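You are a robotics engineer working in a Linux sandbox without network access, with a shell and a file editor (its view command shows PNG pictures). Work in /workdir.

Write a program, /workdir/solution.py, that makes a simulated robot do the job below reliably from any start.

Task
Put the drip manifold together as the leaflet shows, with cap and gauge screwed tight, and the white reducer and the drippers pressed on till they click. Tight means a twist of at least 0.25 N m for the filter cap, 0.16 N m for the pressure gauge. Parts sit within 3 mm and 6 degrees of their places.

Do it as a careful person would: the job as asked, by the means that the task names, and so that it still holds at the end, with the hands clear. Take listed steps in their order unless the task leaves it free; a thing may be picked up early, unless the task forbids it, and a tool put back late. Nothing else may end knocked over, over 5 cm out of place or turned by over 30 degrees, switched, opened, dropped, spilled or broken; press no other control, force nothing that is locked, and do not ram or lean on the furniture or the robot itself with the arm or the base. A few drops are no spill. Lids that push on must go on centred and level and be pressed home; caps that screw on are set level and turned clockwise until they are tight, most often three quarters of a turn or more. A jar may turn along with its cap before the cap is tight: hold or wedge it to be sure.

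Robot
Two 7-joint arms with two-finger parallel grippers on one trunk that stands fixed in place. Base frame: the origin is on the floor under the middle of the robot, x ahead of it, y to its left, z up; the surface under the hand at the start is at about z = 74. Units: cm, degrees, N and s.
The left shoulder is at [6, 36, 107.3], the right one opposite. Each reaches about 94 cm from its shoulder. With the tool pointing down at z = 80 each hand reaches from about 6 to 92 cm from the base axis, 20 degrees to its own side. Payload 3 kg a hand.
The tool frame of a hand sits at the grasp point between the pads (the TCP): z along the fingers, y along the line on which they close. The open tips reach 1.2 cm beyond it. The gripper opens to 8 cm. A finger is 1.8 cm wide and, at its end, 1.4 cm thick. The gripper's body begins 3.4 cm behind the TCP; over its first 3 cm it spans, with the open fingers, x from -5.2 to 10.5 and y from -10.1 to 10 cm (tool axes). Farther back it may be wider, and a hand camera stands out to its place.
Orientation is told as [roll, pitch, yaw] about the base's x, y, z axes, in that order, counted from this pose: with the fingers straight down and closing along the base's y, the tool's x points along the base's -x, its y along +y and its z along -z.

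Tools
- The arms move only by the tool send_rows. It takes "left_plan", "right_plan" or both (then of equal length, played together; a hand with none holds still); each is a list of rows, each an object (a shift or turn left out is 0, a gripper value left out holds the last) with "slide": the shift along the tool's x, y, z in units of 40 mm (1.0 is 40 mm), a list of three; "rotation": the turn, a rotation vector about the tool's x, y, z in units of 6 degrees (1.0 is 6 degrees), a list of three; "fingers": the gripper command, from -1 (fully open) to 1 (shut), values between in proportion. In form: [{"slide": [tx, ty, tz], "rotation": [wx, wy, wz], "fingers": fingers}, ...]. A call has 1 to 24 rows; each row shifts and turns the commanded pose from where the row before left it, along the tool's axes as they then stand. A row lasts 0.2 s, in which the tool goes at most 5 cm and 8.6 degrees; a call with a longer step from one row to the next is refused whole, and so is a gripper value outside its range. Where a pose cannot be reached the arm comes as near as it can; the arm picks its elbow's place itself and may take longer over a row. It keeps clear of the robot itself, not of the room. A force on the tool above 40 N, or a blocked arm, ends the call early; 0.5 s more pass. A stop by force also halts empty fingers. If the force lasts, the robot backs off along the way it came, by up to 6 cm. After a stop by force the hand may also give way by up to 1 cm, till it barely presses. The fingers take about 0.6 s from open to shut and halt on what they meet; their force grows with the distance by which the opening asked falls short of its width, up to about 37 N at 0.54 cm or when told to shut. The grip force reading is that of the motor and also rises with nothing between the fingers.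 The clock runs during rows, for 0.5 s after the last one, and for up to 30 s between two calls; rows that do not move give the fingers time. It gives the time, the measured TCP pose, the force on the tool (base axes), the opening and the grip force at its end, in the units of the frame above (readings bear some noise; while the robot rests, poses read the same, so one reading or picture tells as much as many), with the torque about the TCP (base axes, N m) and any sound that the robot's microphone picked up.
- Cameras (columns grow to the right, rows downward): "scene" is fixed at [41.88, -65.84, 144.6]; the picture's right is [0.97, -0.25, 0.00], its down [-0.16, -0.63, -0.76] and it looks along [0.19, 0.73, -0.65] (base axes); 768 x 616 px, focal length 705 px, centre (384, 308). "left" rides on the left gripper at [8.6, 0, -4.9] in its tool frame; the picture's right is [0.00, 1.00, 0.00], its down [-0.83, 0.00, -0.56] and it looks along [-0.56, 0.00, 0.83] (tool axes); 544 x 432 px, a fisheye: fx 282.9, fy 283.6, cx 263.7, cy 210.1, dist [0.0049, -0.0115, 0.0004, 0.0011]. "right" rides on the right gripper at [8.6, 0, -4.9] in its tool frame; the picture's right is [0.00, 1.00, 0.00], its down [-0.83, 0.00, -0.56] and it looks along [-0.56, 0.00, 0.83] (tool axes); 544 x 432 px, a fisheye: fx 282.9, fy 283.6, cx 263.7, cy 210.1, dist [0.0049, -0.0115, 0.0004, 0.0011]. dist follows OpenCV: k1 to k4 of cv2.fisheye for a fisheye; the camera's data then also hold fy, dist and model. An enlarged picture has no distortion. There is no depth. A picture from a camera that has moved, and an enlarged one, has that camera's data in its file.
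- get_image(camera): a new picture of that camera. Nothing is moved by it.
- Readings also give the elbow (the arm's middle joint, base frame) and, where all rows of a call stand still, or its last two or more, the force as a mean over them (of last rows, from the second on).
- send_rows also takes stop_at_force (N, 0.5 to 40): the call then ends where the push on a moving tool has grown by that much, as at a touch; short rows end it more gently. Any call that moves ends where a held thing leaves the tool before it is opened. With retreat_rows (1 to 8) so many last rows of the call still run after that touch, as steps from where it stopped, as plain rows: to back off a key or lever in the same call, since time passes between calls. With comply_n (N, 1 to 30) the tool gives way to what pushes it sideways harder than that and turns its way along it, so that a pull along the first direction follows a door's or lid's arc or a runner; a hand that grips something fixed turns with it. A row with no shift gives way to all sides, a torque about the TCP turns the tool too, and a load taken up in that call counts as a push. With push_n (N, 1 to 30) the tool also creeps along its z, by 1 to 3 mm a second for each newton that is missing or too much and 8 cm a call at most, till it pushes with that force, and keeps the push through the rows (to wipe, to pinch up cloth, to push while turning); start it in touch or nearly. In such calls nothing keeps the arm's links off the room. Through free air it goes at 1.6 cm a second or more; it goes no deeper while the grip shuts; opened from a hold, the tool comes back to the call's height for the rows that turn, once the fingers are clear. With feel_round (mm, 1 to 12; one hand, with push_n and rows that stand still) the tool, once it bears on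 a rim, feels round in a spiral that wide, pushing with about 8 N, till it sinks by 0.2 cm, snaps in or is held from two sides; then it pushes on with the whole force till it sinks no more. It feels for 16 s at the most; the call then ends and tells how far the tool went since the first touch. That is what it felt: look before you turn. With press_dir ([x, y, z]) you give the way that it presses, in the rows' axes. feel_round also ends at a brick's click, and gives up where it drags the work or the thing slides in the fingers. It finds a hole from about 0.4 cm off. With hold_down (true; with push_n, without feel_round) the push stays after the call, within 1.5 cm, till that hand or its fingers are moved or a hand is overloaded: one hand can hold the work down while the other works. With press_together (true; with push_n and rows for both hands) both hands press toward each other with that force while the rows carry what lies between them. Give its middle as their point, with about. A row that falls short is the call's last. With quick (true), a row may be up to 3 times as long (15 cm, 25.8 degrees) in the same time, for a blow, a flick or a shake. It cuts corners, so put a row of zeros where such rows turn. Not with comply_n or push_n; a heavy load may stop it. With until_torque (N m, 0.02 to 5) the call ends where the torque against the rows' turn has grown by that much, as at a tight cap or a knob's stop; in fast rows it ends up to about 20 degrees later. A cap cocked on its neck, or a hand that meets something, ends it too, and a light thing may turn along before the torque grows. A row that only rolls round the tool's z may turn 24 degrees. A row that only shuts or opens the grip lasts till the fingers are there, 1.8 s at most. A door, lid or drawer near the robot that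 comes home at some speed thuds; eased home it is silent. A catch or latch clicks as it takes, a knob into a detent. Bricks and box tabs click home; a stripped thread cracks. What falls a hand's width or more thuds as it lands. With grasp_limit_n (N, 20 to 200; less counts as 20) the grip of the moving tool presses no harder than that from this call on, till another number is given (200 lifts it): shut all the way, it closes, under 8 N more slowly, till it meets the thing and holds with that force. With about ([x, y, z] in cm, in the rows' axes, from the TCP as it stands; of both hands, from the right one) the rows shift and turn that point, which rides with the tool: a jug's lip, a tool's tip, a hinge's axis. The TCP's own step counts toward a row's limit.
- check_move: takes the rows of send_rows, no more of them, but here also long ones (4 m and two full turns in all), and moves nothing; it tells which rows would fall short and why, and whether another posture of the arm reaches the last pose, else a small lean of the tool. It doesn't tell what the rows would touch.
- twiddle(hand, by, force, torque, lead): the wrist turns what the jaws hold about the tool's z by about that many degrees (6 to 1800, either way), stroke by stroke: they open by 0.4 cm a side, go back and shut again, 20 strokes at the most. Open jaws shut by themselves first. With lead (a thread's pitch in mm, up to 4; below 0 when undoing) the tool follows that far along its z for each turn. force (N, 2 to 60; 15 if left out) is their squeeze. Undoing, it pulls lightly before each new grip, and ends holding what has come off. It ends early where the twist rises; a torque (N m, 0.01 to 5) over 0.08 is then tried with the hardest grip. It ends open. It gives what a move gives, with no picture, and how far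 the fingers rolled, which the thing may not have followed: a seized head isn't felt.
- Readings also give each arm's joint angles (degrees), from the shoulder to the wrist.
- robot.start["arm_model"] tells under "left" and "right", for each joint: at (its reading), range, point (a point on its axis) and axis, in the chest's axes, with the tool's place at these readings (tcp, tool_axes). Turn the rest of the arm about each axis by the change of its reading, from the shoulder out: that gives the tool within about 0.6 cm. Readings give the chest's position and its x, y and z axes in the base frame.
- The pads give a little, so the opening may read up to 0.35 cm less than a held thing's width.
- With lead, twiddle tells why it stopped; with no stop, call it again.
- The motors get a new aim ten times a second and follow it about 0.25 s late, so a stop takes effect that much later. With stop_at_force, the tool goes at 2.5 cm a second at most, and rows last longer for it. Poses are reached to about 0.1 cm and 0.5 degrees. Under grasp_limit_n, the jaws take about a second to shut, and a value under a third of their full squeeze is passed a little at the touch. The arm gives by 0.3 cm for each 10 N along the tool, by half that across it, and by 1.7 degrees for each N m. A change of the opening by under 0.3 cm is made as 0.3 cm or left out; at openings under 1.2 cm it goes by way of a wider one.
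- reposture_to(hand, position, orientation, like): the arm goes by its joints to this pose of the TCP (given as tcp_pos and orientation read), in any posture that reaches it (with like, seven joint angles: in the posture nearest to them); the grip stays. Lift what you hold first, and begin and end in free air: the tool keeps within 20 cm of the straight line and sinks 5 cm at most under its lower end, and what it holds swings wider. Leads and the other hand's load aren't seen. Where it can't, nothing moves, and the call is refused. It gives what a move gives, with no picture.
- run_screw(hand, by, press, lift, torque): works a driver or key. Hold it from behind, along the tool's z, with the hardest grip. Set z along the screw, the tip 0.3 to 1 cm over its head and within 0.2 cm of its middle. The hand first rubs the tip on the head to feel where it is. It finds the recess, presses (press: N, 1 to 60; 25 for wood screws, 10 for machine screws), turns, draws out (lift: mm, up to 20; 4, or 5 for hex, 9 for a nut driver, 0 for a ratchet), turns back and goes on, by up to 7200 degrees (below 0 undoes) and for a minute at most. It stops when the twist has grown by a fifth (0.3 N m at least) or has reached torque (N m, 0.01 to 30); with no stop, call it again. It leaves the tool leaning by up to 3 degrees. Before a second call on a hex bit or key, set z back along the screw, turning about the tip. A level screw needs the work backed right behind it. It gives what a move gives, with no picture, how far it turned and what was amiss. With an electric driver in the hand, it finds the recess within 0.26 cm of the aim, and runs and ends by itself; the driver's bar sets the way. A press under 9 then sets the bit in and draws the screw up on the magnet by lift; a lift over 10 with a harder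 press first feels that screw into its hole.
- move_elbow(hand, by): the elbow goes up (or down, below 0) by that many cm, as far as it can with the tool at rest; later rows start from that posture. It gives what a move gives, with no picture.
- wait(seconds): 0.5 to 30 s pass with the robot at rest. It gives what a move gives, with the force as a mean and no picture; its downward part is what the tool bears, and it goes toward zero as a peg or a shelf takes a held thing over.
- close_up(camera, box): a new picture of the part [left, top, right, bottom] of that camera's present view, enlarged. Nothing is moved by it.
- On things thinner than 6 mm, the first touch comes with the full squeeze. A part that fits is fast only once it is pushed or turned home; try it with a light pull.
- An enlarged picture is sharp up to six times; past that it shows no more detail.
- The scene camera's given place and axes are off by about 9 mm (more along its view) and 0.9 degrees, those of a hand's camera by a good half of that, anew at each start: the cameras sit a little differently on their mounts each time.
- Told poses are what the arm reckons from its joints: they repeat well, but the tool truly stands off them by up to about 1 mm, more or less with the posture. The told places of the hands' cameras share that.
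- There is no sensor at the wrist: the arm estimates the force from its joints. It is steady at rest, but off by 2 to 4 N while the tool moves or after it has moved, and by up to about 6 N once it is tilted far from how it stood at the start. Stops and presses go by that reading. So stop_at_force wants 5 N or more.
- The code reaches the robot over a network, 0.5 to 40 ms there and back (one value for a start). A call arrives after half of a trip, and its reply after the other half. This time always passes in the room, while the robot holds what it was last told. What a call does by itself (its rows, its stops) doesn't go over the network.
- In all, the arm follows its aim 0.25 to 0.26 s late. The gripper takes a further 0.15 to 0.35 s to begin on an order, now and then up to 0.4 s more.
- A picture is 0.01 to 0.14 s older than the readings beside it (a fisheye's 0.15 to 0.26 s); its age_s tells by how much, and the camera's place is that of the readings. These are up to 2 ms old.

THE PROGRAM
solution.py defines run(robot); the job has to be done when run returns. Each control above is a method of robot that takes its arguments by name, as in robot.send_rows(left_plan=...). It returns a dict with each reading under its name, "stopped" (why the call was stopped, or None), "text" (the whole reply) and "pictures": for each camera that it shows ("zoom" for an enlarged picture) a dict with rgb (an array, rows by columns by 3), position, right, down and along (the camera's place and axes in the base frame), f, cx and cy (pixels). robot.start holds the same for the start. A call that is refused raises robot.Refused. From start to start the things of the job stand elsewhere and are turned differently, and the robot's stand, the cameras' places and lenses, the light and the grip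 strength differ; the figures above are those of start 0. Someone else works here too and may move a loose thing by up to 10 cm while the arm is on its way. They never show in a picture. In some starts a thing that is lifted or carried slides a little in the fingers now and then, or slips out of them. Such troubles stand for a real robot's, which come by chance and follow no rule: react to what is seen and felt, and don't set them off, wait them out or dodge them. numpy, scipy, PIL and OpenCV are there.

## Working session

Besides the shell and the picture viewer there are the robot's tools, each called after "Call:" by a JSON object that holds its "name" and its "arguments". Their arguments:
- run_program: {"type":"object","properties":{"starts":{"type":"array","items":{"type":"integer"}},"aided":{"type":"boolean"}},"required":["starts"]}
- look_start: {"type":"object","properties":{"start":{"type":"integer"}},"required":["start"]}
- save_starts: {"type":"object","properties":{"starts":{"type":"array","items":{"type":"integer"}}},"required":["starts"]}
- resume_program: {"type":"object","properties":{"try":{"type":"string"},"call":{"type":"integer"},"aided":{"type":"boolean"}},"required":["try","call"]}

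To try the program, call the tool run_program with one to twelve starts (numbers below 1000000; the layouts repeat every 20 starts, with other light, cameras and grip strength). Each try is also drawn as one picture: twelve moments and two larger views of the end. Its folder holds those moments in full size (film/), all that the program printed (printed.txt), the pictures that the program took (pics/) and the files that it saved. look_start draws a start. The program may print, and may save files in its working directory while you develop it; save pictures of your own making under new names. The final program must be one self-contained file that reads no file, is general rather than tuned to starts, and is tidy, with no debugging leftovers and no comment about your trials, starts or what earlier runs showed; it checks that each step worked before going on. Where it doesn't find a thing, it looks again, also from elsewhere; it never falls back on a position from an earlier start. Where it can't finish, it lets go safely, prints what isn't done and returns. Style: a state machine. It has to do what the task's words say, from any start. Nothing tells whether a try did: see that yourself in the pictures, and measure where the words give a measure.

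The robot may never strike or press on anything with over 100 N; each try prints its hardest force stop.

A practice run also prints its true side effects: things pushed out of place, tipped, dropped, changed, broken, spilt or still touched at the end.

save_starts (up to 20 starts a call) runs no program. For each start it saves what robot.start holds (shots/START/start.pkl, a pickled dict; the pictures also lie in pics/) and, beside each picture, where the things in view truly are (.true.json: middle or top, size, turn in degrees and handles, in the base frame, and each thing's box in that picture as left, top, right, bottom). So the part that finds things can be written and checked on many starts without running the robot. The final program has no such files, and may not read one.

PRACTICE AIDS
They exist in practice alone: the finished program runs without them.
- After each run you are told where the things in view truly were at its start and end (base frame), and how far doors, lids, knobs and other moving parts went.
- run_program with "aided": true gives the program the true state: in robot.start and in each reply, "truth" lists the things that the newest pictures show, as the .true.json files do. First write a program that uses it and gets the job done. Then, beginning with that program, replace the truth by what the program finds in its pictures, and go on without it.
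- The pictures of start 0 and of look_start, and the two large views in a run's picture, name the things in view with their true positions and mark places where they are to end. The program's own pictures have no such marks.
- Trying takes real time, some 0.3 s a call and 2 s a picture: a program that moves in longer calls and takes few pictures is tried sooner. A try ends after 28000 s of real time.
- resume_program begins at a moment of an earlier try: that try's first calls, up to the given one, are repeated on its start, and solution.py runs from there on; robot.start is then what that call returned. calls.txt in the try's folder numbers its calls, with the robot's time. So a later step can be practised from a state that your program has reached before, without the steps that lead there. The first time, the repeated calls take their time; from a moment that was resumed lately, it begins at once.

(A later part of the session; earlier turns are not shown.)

```bash
cd /workdir && wc -l src/*.py && cat src/10_geom.py src/20_view.py src/30_rig.py
```

```text
  168 src/10_geom.py
  193 src/20_view.py
  272 src/30_rig.py
   89 src/40_manifold.py
  337 src/50_things.py
  346 src/60_plan.py
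  608 src/70_job.py
 2013 total
"""Puts the drip manifold together as its leaflet shows.

Each part is found by fitting its outline to the hand cameras' pictures. A part that stands is carried
straight to its place; one that lies is picked up crosswise and passed to the other hand, which takes it
along its axis. Job, at the end of the file, is the state machine. Units: cm, degrees, N.
"""
import copy
import enum
import functools
import itertools
import math
from collections import Counter, namedtuple

import cv2
import numpy as np
from scipy.optimize import differential_evolution, least_squares
from scipy.spatial.transform import Rotation

# ---------------------------------------------------------------- frames and solids

EX, EY, EZ = np.eye(3)
FINGERS_DOWN = np.diag([-1.0, 1.0, -1.0])


def unit(v):
    return np.asarray(v, float) / np.linalg.norm(v)


def spin(vector):
    """The rotation for a rotation vector in degrees."""
    return cv2.Rodrigues(np.radians(np.asarray(vector, float)))[0]


def turn(axis, degrees):
    return spin(unit(axis) * degrees)


def heading(v):
    return math.degrees(math.atan2(v[1], v[0]))


def wrap(degrees):
    return (degrees + 180) % 360 - 180


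def angle_between(a, b):
    return math.degrees(math.atan2(np.linalg.norm(np.cross(a, b)), np.dot(a, b)))


def swing(a, b):
    """The shortest rotation that takes direction a to direction b."""
    axis = np.cross(a, b)
    if np.linalg.norm(axis) < 1e-9:
        return np.eye(3) if np.dot(a, b) > 0 else turn(np.cross(a, [0.3, 0.5, 0.8]), 180)
    return turn(axis, angle_between(a, b))


def aim(yaw=0.0, tilt=0.0, lean=0.0):
    """Tool axes, counted from fingers down; a positive tilt raises the hand's camera."""
    return turn(EZ, yaw) @ FINGERS_DOWN @ turn(EY, tilt) @ turn(EX, lean)


class Frame:
    """A place p and axes R (as columns)."""

    def __init__(self, p=(0, 0, 0), R=None):
        self.p = np.array(p, float)
        self.R = np.eye(3) if R is None else np.array(R, float)

    def __call__(self, points):
        return np.asarray(points, float) @ self.R.T + self.p

    def __matmul__(self, other):
        return Frame(self(other.p), self.R @ other.R)

    def local(self, points):
        return (np.asarray(points, float) - self.p) @ self.R

    def inverse(self):
        return Frame(-self.p @ self.R, self.R.T)

    def moved(self, shift):
        return Frame(self.p + shift, self.R)

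    def slid(self, shift):
        return Frame(self(shift), self.R)

    @property
    def axis(self):
        return self.R[:, 2]


def tool_yaw(pose):
    """The yaw of a tool, with its lean taken out."""
    return heading(-(swing(pose.axis, -EZ) @ pose.R)[:, 0])


def flat_frame(x, y, z, yaw):
    return Frame((x, y, z), turn(EZ, yaw))


def ring_points(radius, z, at=(0, 0), count=48):
    a = np.arange(count) * 2 * math.pi / count
    return np.c_[at[0] + radius * np.cos(a), at[1] + radius * np.sin(a), np.full(count, float(z))]


def lathe(profile, at=(0, 0)):
    """Points of a convex round solid, from (radius, z) pairs."""
    return np.vstack([ring_points(r, z, at) for r, z in profile])


def corners(low, high):
    return np.array([[x, y, z] for x in (low[0], high[0]) for y in (low[1], high[1])
                     for z in (low[2], high[2])], float)


class Box:
    def __init__(self, frame, low, high):
        low, high = np.array(low, float), np.array(high, float)
        self.frame, self.half = frame.slid((low + high) / 2), abs(high - low) / 2
        extent = abs(self.frame.R) @ self.half
        self.low, self.high = (self.frame.p - extent).tolist(), (self.frame.p + extent).tolist()

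    def distance(self, points):
        d = abs(self.frame.local(points)) - self.half
        return np.linalg.norm(np.maximum(d, 0), axis=-1) + np.minimum(d.max(-1), 0)

    def hides(self, eye, points):
        """Which of the points lie behind the box as seen from the eye."""
        start = self.frame.local(eye)
        way = self.frame.local(points) - start
        way[abs(way) < 1e-9] = 1e-9
        a, b = (-self.half - start) / way, (self.half - start) / way
        enter, leave = np.minimum(a, b).max(-1), np.maximum(a, b).min(-1)
        return (enter < leave) & (enter > 0) & (enter < 1)


class Cylinder(Box):
    def __init__(self, frame, radius, bottom, top):
        super().__init__(frame, (-radius, -radius, bottom), (radius, radius, top))

    def distance(self, points):
        q = self.frame.local(points)
        r, z = np.hypot(q[..., 0], q[..., 1]) - self.half[0], abs(q[..., 2]) - self.half[2]
        return np.hypot(np.maximum(r, 0), np.maximum(z, 0)) + np.minimum(np.maximum(r, z), 0)


def room(points, solids, ample=3.0):
    """How far the points stay from the solids, if that is less than ample."""
    points = np.atleast_2d(points)
    low, high = points.min(0).tolist(), points.max(0).tolist()
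    bounds = [max(max(a - d, c - b) for a, b, c, d in zip(low, high, solid.low, solid.high)) for solid in solids]
    for i in np.argsort(bounds):
        if bounds[i] > max(ample, 0):
            break
        near = points[points[:, 2] < solids[i].high[2] + max(ample, 0)]
        ample = min(ample, float(solids[i].distance(near).min(initial=ample)))
    return ample


def in_sight(eye, points, solids):
    """Which of the points no solid hides from the eye."""
    seen = np.ones(len(points), bool)
    for solid in solids:
        seen &= ~solid.hides(eye, points)
    return seen


# ---------------------------------------------------------------- pictures and model fitting

class View:
    """A picture, its camera, and the solids that may hide things in it."""

    def __init__(self, picture, hand=None, screens=()):
        if hand:
            self.hand, self.tool, self.camera = hand, hand.pose, hand.pose @ hand.mount
        else:
            self.hand, self.tool = None, None
            self.camera = Frame(picture["position"], np.c_[picture["right"], picture["down"], picture["along"]])
        self.rgb = picture["rgb"] * np.array(hand.gain if hand else (1, 1, 1), np.float32)
        self.f = np.array([picture["f"], picture.get("fy", picture["f"])])
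        self.middle = np.array([picture["cx"], picture["cy"]]) - 0.5
        self.lens = picture["dist"] if picture.get("model") == "fisheye" else None
        self.size = np.array(picture["rgb"].shape[1::-1])
        self.screens = list(screens)
        self.maps = {}

    def screened(self, screens):
        """The same picture with other screens, and with the camera's seat as it is known by now."""
        twin = copy.copy(self)
        twin.screens = list(screens)
        if self.hand:
            twin.camera = self.tool @ self.hand.mount
        return twin

    def bend(self, a):
        k, s = self.lens, a * a
        return a * (1 + s * (k[0] + s * (k[1] + s * (k[2] + s * k[3]))))

    def pixels(self, q):
        """Pixels of points given in the camera's axes."""
        if self.lens is None:
            return q[..., :2] / np.maximum(q[..., 2:], 1e-3) * self.f + self.middle
        r = np.linalg.norm(q[..., :2], axis=-1, keepdims=True) + 1e-12
        return q[..., :2] / r * self.bend(np.arctan2(r, q[..., 2:])) * self.f + self.middle

    def project(self, points):
        return self.pixels(self.camera.local(points))

    def rays(self, pixels):
        q = (np.asarray(pixels, float) - self.middle) / self.f
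        if self.lens is None:
            return np.concatenate([q, np.ones_like(q[..., :1])], -1) @ self.camera.R.T
        r = np.linalg.norm(q, axis=-1, keepdims=True) + 1e-12
        a = r
        for _ in range(3):
            a = a + r - self.bend(a)
        return np.concatenate([q / r * np.sin(a), np.cos(a)], -1) @ self.camera.R.T

    def on_level(self, pixels, z):
        rays = self.rays(pixels)
        return self.camera.p + rays * (z - self.camera.p[2]) / np.minimum(rays[..., 2:], -1e-3)

    def shows(self, points, margin=3):
        points = np.atleast_2d(points)
        q = self.camera.local(points)
        uv = self.pixels(q)
        seen = (uv > margin).all(-1) & (uv < self.size - 1 - margin).all(-1)
        seen &= q[..., 2] > 0.55 * np.linalg.norm(q, axis=-1)
        return seen & in_sight(self.camera.p, points, self.screens)

    def map(self, colour):
        """How much each pixel has of a colour; over 1 where it clearly has it."""
        if colour not in self.maps:
            r, g, b = cv2.split(cv2.GaussianBlur(self.rgb, (0, 0), 0.7))
            self.maps[colour] = COLOURS[colour](r, g, b, (r + g + b) / 3 + 25).astype(np.float32)
        return self.maps[colour]

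    def sample(self, colour, pixels):
        uv = np.asarray(pixels, np.float32).reshape(-1, pixels.shape[-2], 2)
        values = cv2.remap(self.map(colour), uv, None, cv2.INTER_LINEAR, borderMode=cv2.BORDER_REPLICATE)
        return values.reshape(pixels.shape[:-1] + values.shape[2:])


COLOURS = {
    "red": lambda r, g, b, s: (r - 1.5 * g + 0.5 * b) / s / 0.42,
    "green": lambda r, g, b, s: (g - np.maximum(r, b)) / s / 0.24,
    "yellow": lambda r, g, b, s: (np.minimum(r, 1.25 * g) - b - np.maximum(r - 1.6 * g, 0)) / s / 0.62,
    "blue": lambda r, g, b, s: (b - 0.5 * r - 0.5 * g) / s / 0.27,
    "white": lambda r, g, b, s: (np.minimum(r, b) - 100) / 55,
    "light": lambda r, g, b, s: (s - 75) / 40,
    "dark": lambda r, g, b, s: (110 - s) / 22,
    "warm": lambda r, g, b, s: (r - 0.5 * g - 0.5 * b) / s / 0.1,
    "any": lambda r, g, b, s: 1.5 * np.log(cv2.merge([r, g, b]) + 25),
}

Piece = namedtuple("Piece", "points colour")
Fit = namedtuple("Fit", "x support count error")


class Shape:
    """Convex pieces; their joint outline is what a picture shows. A piece of no colour only hides."""

    def __init__(self, pieces):
        self.pieces = pieces
        self.points = np.vstack([piece.points for piece in pieces])
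        self.starts = np.cumsum([0] + [len(piece.points) for piece in pieces])

    def hulls(self, uv):
        return [a + cv2.convexHull(uv[a:b].astype(np.float32), returnPoints=False)[:, 0]
                for a, b in zip(self.starts, self.starts[1:])]

    def outline(self, uv, spacing):
        """For each piece: its colour, samples of its free outline as blends of two points, their normals."""
        hulls = self.hulls(uv)
        sides = [uv[np.roll(h, -1)] - uv[h] for h in hulls]
        lengths = [np.linalg.norm(s, axis=1) + 1e-9 for s in sides]
        normals = [np.c_[s[:, 1], -s[:, 0]] / n[:, None] for s, n in zip(sides, lengths)]
        for i, (piece, hull) in enumerate(zip(self.pieces, hulls)):
            if piece.colour is None or len(hull) < 3:
                continue
            run = np.r_[0, np.cumsum(lengths[i])]
            at = np.linspace(0, run[-1], int(np.clip(run[-1] / spacing, 12, 90)), endpoint=False)
            side = np.searchsorted(run, at, side="right") - 1
            a, b, t = hull[side], np.roll(hull, -1)[side], ((at - run[side]) / lengths[i][side])[:, None]
            spot = uv[a] * (1 - t) + uv[b] * t + 1.5 * normals[i][side]
            free = np.ones(len(at), bool)
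            for j, other in enumerate(hulls):
                if j != i and len(other) > 2:
                    free &= (spot @ normals[j].T - (uv[other] * normals[j]).sum(1)).max(1) > 0.5
            yield piece.colour, a[free], b[free], t[free], normals[i][side][free]


def find_edges(view, colour, spots, normals, reach):
    """Along each normal: how far off the colour ends, and how sharply."""
    steps = np.arange(-reach - 2, reach + 2.1, 0.5)
    lines = spots[:, None] + steps[None, :, None] * normals[:, None]
    across = normals[:, None, ::-1] * [1, -1]
    values = sum(view.sample(colour, lines + k * across) for k in (-1.0, 0.0, 1.0)) / 3
    drop, steps = values[:, :-6] - values[:, 6:], steps[3:-3]
    if colour == "any":
        drop = np.minimum(np.linalg.norm(drop, axis=-1), 0.5 + 0.2 * np.linalg.norm(drop, axis=-1))
    best = np.clip(np.argmax(drop * (1 - 0.5 * (steps / steps[-1]) ** 2), axis=1), 1, len(steps) - 2)
    before, peak, after = (drop[np.arange(len(best)), best + k] for k in (-1, 0, 1))
    bias = np.clip((after - before) / np.maximum(4 * peak - 2 * before - 2 * after, 1e-6), -1, 1)
    return steps[best] + 0.5 * bias, peak


def fit(shape, place, x, spread, views, reaches):
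    """Move the shape's outline onto the edges in the views.

    place(x, view) gives the shape's points in the camera's axes; spread tells how far each of x may be
    off; reaches tells, round by round, how far (cm) edges are looked for.
    """
    x = first = np.array(x, float)
    spread = np.array(spread, float)
    support, count, error = 0.0, 0, 9.0
    for reach in reaches:
        marks, count = [], 0
        for view in views:
            q = place(x, view)
            scale = view.f[0] / np.linalg.norm(q.mean(0))
            uv, found = view.pixels(q), []
            for colour, a, b, t, normals in shape.outline(uv, max(3.0, 0.1 * scale)):
                spots = q[a] * (1 - t) + q[b] * t
                seen = view.shows(view.camera(spots)) if len(a) else np.zeros(0, bool)
                if seen.any():
                    a, b, t, normals, spots = a[seen], b[seen], t[seen], normals[seen], view.pixels(spots[seen])
                    off, sharp = find_edges(view, colour, spots, normals, max(2.5, round(reach * scale)))
                    weight = np.clip((sharp - 0.1) / 0.25, 0, 1)
                    found.append((a, b, t, normals, (spots * normals).sum(1) + off, weight))
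                    count += len(a)
            if found:
                marks.append((view, scale, *map(np.concatenate, zip(*found))))
        if count < 8:
            return Fit(x, 0.0, count, 9.0)

        def misses(x):
            out = []
            for view, _, a, b, t, normals, edge, _ in marks:
                q = place(x, view)
                out.append((view.pixels(q[a] * (1 - t) + q[b] * t) * normals).sum(1) - edge)
            return np.concatenate(out)

        weights = np.concatenate([m[-1] for m in marks])
        scales = np.concatenate([np.full(len(m[-1]), m[1]) for m in marks])
        slack = np.maximum(0.7, reach * scales / 6)
        here = misses(x)
        slope = np.stack([(misses(x + d) - here) / 1e-3 for d in 1e-3 * np.eye(len(x))], 1)
        step = np.zeros(len(x))
        for soft in (3, 2, 1, 1, 1, 1):
            w = weights / (1 + ((here + slope @ step) / (soft * slack)) ** 2) / slack ** 2 / 4
            normal = slope.T @ (slope * w[:, None]) + np.diag(spread ** -2.0)
            step = -np.linalg.solve(normal, slope.T @ (w * here) + (x - first) / spread ** 2)
        x = x + step
        left = abs(here + slope @ step)
        good = (weights > 0.3) & (left < np.maximum(2.2 * slack, 0.045 * scales))
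        support, error = good.mean(), float(np.sqrt(np.mean(left[good] ** 2))) if good.any() else 9.0
    return Fit(x, support, count, error)


# ---------------------------------------------------------------- the robot

TABLE = 74.0
TABLE_COLOUR = np.array([108.0, 123.0, 114.0])
FINGERTIP = 1.2
EMPTY = 0.25
ARM_SPAN = 71.9
WRIST = (0, 0, -20.7)
CAMERA = Frame((8.6, 0, -4.86), turn(EY, -34.2) @ turn(EZ, 90))
HAND_BODY = [((-2.2, -10.3, -6.5), (2.2, 10.3, -3.4)), ((-3.1, -10.3, -11.3), (3.1, 10.3, -6.5)),
             ((-5.3, -1.8, -8.4), (-2.2, 1.8, -4.3)), ((7.4, -1.4, -8.8), (11.2, 1.4, -5.1)),
             ((3.1, -0.7, -10.5), (7.4, 0.7, -7.0)), ((-4.8, -9.5, -16.0), (4.8, 9.5, -11.3)),
             ((-5.5, -5.5, -26.0), (5.5, 5.5, -16.0))]
FINGER = [((-0.6, 0.0, 0.9), (0.6, 1.45, FINGERTIP)), ((-0.9, 0.0, -0.65), (0.9, 1.45, 0.9)),
          ((-1.0, 0.7, -1.7), (1.0, 2.1, -0.65)), ((-1.05, 1.2, -3.4), (1.05, 2.65, -1.7))]


def finger_spans(width):
    return [((low[0], side * (width / 2 + low[1]), low[2]), (high[0], side * (width / 2 + high[1]), high[2]))
            for side in (1, -1) for low, high in FINGER]


def skin(spans, pitch):
    """Points all over the faces of boxes."""
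    points = []
    for low, high in spans:
        ticks = [np.linspace(a, b, math.ceil(abs(b - a) / pitch) + 1) for a, b in zip(low, high)]
        grid = np.stack(np.meshgrid(*ticks, indexing="ij"), -1).reshape(-1, 3)
        points.append(grid[(np.isclose(grid, low) | np.isclose(grid, high)).any(1)])
    return np.vstack(points)


BODY_SKIN = np.vstack([skin(HAND_BODY[:1] + HAND_BODY[2:4], 0.9), skin(HAND_BODY[1:2] + HAND_BODY[4:], 2.0)])


@functools.lru_cache(maxsize=None)
def finger_skin(width):
    return skin(finger_spans(width), 0.45)


def hand_solids(pose, width, pad=0.0):
    return [Box(pose, np.minimum(a, b) - pad, np.maximum(a, b) + pad) for a, b in finger_spans(width) + HAND_BODY]


def hand_room(pose, width, solids, load=(), ample=3.0):
    """How far a hand, and the points of its load, stay from the solids; its body wants 0.3 cm more."""
    fingers, body = pose(finger_skin(round(width, 1))), pose(BODY_SKIN)
    if fingers[:, 2].min() < TABLE + 0.04:
        return -1.0
    gap = room(fingers, solids, min(ample, body[:, 2].min() - TABLE - 0.3))
    gap = room(pose(load), solids, gap) if len(load) else gap
    return room(body, solids, gap + 0.3) - 0.3


def gap_between(a, b):
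    return np.linalg.norm(a.p - b.p), math.degrees(Rotation.from_matrix(a.R.T @ b.R).magnitude())


def blend(a, b, t):
    return Frame(a.p + t * (b.p - a.p), a.R @ spin(t * Rotation.from_matrix(a.R.T @ b.R).as_rotvec(degrees=True)))


def facing(target, yaw, tilt, distance):
    """The tool pose whose camera looks at the target."""
    axes = aim(yaw, tilt)
    return Frame(target - axes @ CAMERA((0, 0, distance)), axes)


def row_for(step, width=None):
    rotation = Rotation.from_matrix(step.R).as_rotvec(degrees=True)
    row = {"slide": np.round(step.p / 4, 5).tolist(), "rotation": np.round(rotation / 6, 5).tolist()}
    return row if width is None else dict(row, fingers=float(np.clip(1 - width / 4, -1, 1)))


class Trouble(Exception):
    """A step did not go as planned."""


class Hand:
    """One arm: where it is (pose), where it was told to be (order), and what it holds (load, at held)."""

    def __init__(self, name, side):
        self.name, self.side, self.other = name, side, None
        self.shoulder = np.array([6.0, 36.0 * side, 107.3])
        self.park = Frame((63, 50 * side, 98), aim())
        self.mount, self.gain, self.manifold = CAMERA, np.ones(3), None
        self.pose = self.order = Frame()
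        self.width, self.force, self.moment, self.joints = 8.0, np.zeros(3), np.zeros(3), np.zeros(7)
        self.load, self.held, self.mishaps = None, None, []

    def bearing(self, point):
        return heading(point - self.shoulder)

    def twist(self, pose):
        """The tool's turn about its own z, counted from the middle of what the wrist allows."""
        forearm = unit(pose(WRIST) - self.shoulder) - 0.35 * EZ
        return wrap(heading(-forearm @ pose.R) + 45 * self.side)

    def yaw(self, pose):
        """The tool's yaw, counted on past a half turn as the wrist winds."""
        rough = self.twist(pose) + self.bearing(pose.p) - 45 * self.side
        return rough + wrap(tool_yaw(pose) - rough)

    def slack(self, pose):
        """By how many cm the arm could stretch farther at this pose."""
        way = pose(WRIST) - self.shoulder
        along = way @ pose.axis
        return ARM_SPAN - math.hypot(along, math.sqrt(max(way @ way - along ** 2, 0)) - 8.8)

    def overreach(self, pose, slack=0.8):
        """How far the pose lies outside of what the arm can do, on its own side of the other arm."""
        spare = self.slack(pose)
        return max(0, slack - spare, spare - 47, (abs(self.twist(pose)) - 146) / 10, -24 - self.side * pose.p[1])

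    def reaches(self, pose, slack=0.8):
        return not self.overreach(pose, slack)

    def strain(self, pose):
        """A cost for poses near the arm's limits, and near those at which something went wrong."""
        gaps = [gap_between(pose, other) for other in self.mishaps if np.linalg.norm(pose.p - other.p) < 5]
        return (0.7 * max(0, 4 - self.slack(pose)) + 0.1 * max(0, abs(self.twist(pose)) - 115)
                + sum(8 * max(0, 1 - shift / 5) * max(0, 1 - degrees / 40) for shift, degrees in gaps))

    def solids(self, pad=0.0):
        return hand_solids(self.pose, self.width, pad)

    def load_skin(self):
        return self.held(self.load.kind.skin) if self.load else ()

    def path(self, start, goal, step=4.5, sweep=7.5):
        """Poses from start to goal, easing in and out; the wrist turns the way that it is free to."""
        leans = [Rotation.from_matrix(swing(-EZ, f.axis)).as_rotvec(degrees=True) for f in (start, goal)]
        yaws = [self.yaw(f) for f in (start, goal)]
        degrees = math.hypot(np.linalg.norm(leans[1] - leans[0]), yaws[1] - yaws[0])
        count = max(np.linalg.norm(goal.p - start.p) / step, degrees / sweep)
        speeds = np.ones(max(1, math.ceil(count)))
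        if count > 1.5:
            speeds = np.r_[0.3, 0.7, speeds[1:], 0.6, 0.2]
        return [Frame(start.p + t * (goal.p - start.p),
                      spin(leans[0] + t * (leans[1] - leans[0])) @ aim(yaws[0] + t * (yaws[1] - yaws[0])))
                for t in np.cumsum(speeds) / speeds.sum()]

    def through(self, goals, step=4.5, sweep=7.5):
        poses = [self.order]
        for goal in goals:
            poses += self.path(poses[-1], goal, step, sweep)
        return poses[1:]


class Rig:
    """The two arms and their cameras."""

    def __init__(self, robot):
        self.robot = robot
        self.left, self.right = Hand("left", 1), Hand("right", -1)
        self.hands = (self.left, self.right)
        self.left.other, self.right.other = self.right, self.left
        self.sounds = ""
        self.read(robot.start)
        for hand in self.hands:
            hand.order = hand.pose

    def read(self, reply):
        for hand in self.hands:
            axes = Rotation.from_euler("xyz", reply[hand.name + "_orientation"], degrees=True).as_matrix()
            hand.pose = Frame(reply[hand.name + "_tcp_pos"], axes @ FINGERS_DOWN)
            hand.width = reply[hand.name + "_grip_width"]
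            hand.force = np.array(reply[hand.name + "_force"])
            hand.moment = np.array(reply[hand.name + "_moment"])
            hand.joints = np.array(reply[hand.name + "_joint angles"])
        self.sounds += str(reply.get("heard") or "")
        return reply.get("stopped")

    def send(self, paths, free=True, width=None, **options):
        """Lead one hand or both through poses, and the fingers to a width; gives why they were stopped, or None.

        In free air the readings correct what is known of the order; in touch the arm gives, and they don't.
        """
        length, stopped = max(map(len, paths.values())), None
        for first in range(0, length, 24):
            plans = {}
            for hand, poses in paths.items():
                rows = plans[hand.name + "_plan"] = []
                for i in range(first, min(first + 24, length)):
                    pose = poses[min(i, len(poses) - 1)]
                    rows.append(row_for(hand.order.inverse() @ pose, width))
                    hand.order = pose
            stopped = self.read(self.robot.send_rows(**plans, **options))
            if stopped or free and any(gap_between(hand.order, hand.pose)[0] > 1.0 for hand in paths):
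                break
        for hand in paths:
            shift, degrees = gap_between(hand.order, hand.pose)
            if stopped or free:
                hand.order = blend(hand.order, hand.pose, 1.0 if stopped or shift > 0.15 or degrees > 0.8 else 0.5)
        return stopped

    def move(self, hand, *goals, step=4.5, width=None):
        """Go through free air, and make sure that the hand got there with its load."""
        for _ in range(2):
            stopped = self.send({hand: hand.through(goals, step) + [goals[-1]] * 2}, width=width)
            shift, degrees = gap_between(hand.pose, goals[-1])
            log('move', hand, stopped or '', 'OFF %.2f %.1f' % (shift, degrees) if shift > 0.15 or degrees > 0.8 else '')  #DEV
            self.check_load(hand, stopped)
            if shift < 0.3 and degrees < 2:
                return
            if shift > 2 or degrees > 10:
                break
            goals = goals[-1:]
        hand.mishaps.append(goals[-1])
        raise Trouble(stopped or "the %s arm fell short" % hand.name)

    def feel(self, hand, goal, force=6, step=0.45):
        """Go to the goal, or to a touch that a second try confirms; gives how far the hand stayed short."""
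        short = math.inf
        for _ in range(4):
            before = short
            stopped = self.send({hand: hand.through([goal], step) + [goal]}, free=False, stop_at_force=force)
            short = gap_between(hand.pose, goal)[0]
            log('feel', hand, 'short %.2f' % short, (stopped or '')[:70])  #DEV
            self.check_load(hand, stopped)
            if not stopped or short < 0.12 or before - short < 0.08:
                break
        return short

    def check_load(self, hand, stopped=None):
        if hand.load and (hand.width < EMPTY or "left the tool" in (stopped or "")):
            raise Trouble("the %s slipped out of the fingers" % hand.load.kind.name)

    def grip(self, hand, width, **options):
        self.read(self.robot.send_rows(**{hand.name + "_plan": [row_for(Frame(), width)]}, **options))
        log('grip %.1f' % width, hand)  #DEV

    def shut(self, hand, force=20):
        self.grip(hand, 0, grasp_limit_n=force)

    def release(self, hand, width):
        """Take the strain off the arm, and open."""
        self.send({hand: [hand.pose]}, free=False)
        hand.load = None
        self.grip(hand, width)
        hand.order = hand.pose

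    def untwist(self, hand):
        """Bring the shoulder's joints, which can wind up against each other, back to the middle."""
        if max(abs(hand.joints[[0, 2, 4]])) > 60 or hand.joints[1] < 0:
            try:
                self.read(self.robot.reposture_to(hand=hand.name, position=hand.park.p.tolist(), orientation=[0, 0, 0],
                                                  like=[-14, 14, 0, 109, 0, 57, -14]))
                log('untwist', hand)  #DEV
            except self.robot.Refused as refusal:
                print("the arm stays as it is:", refusal)
            hand.order = hand.pose

    def wait(self, seconds):
        self.read(self.robot.wait(seconds=seconds))

    def view(self, hand, picture, screens=()):
        own = hand.solids(0.08)[:2 * len(FINGER)]
        return View(picture, hand, [*own, *hand.other.solids(0.1), *screens])

    def look(self, hand, screens=()):
        return self.view(hand, self.robot.get_image(camera=hand.name)["pictures"][hand.name], screens)

    def zoom(self, hand, points, screens=()):
        """An enlarged picture that holds the points."""
        lens = View(self.robot.start["pictures"][hand.name], hand)
        uv = lens.project(points)
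        low, high = np.clip(uv.min(0) - 4, 0, lens.size - 30), np.clip(uv.max(0) + 4, 30, lens.size)
        reply = self.robot.close_up(camera=hand.name, box=[*map(float, low), *map(float, high)])
        return self.view(hand, reply["pictures"]["zoom"], screens)
```

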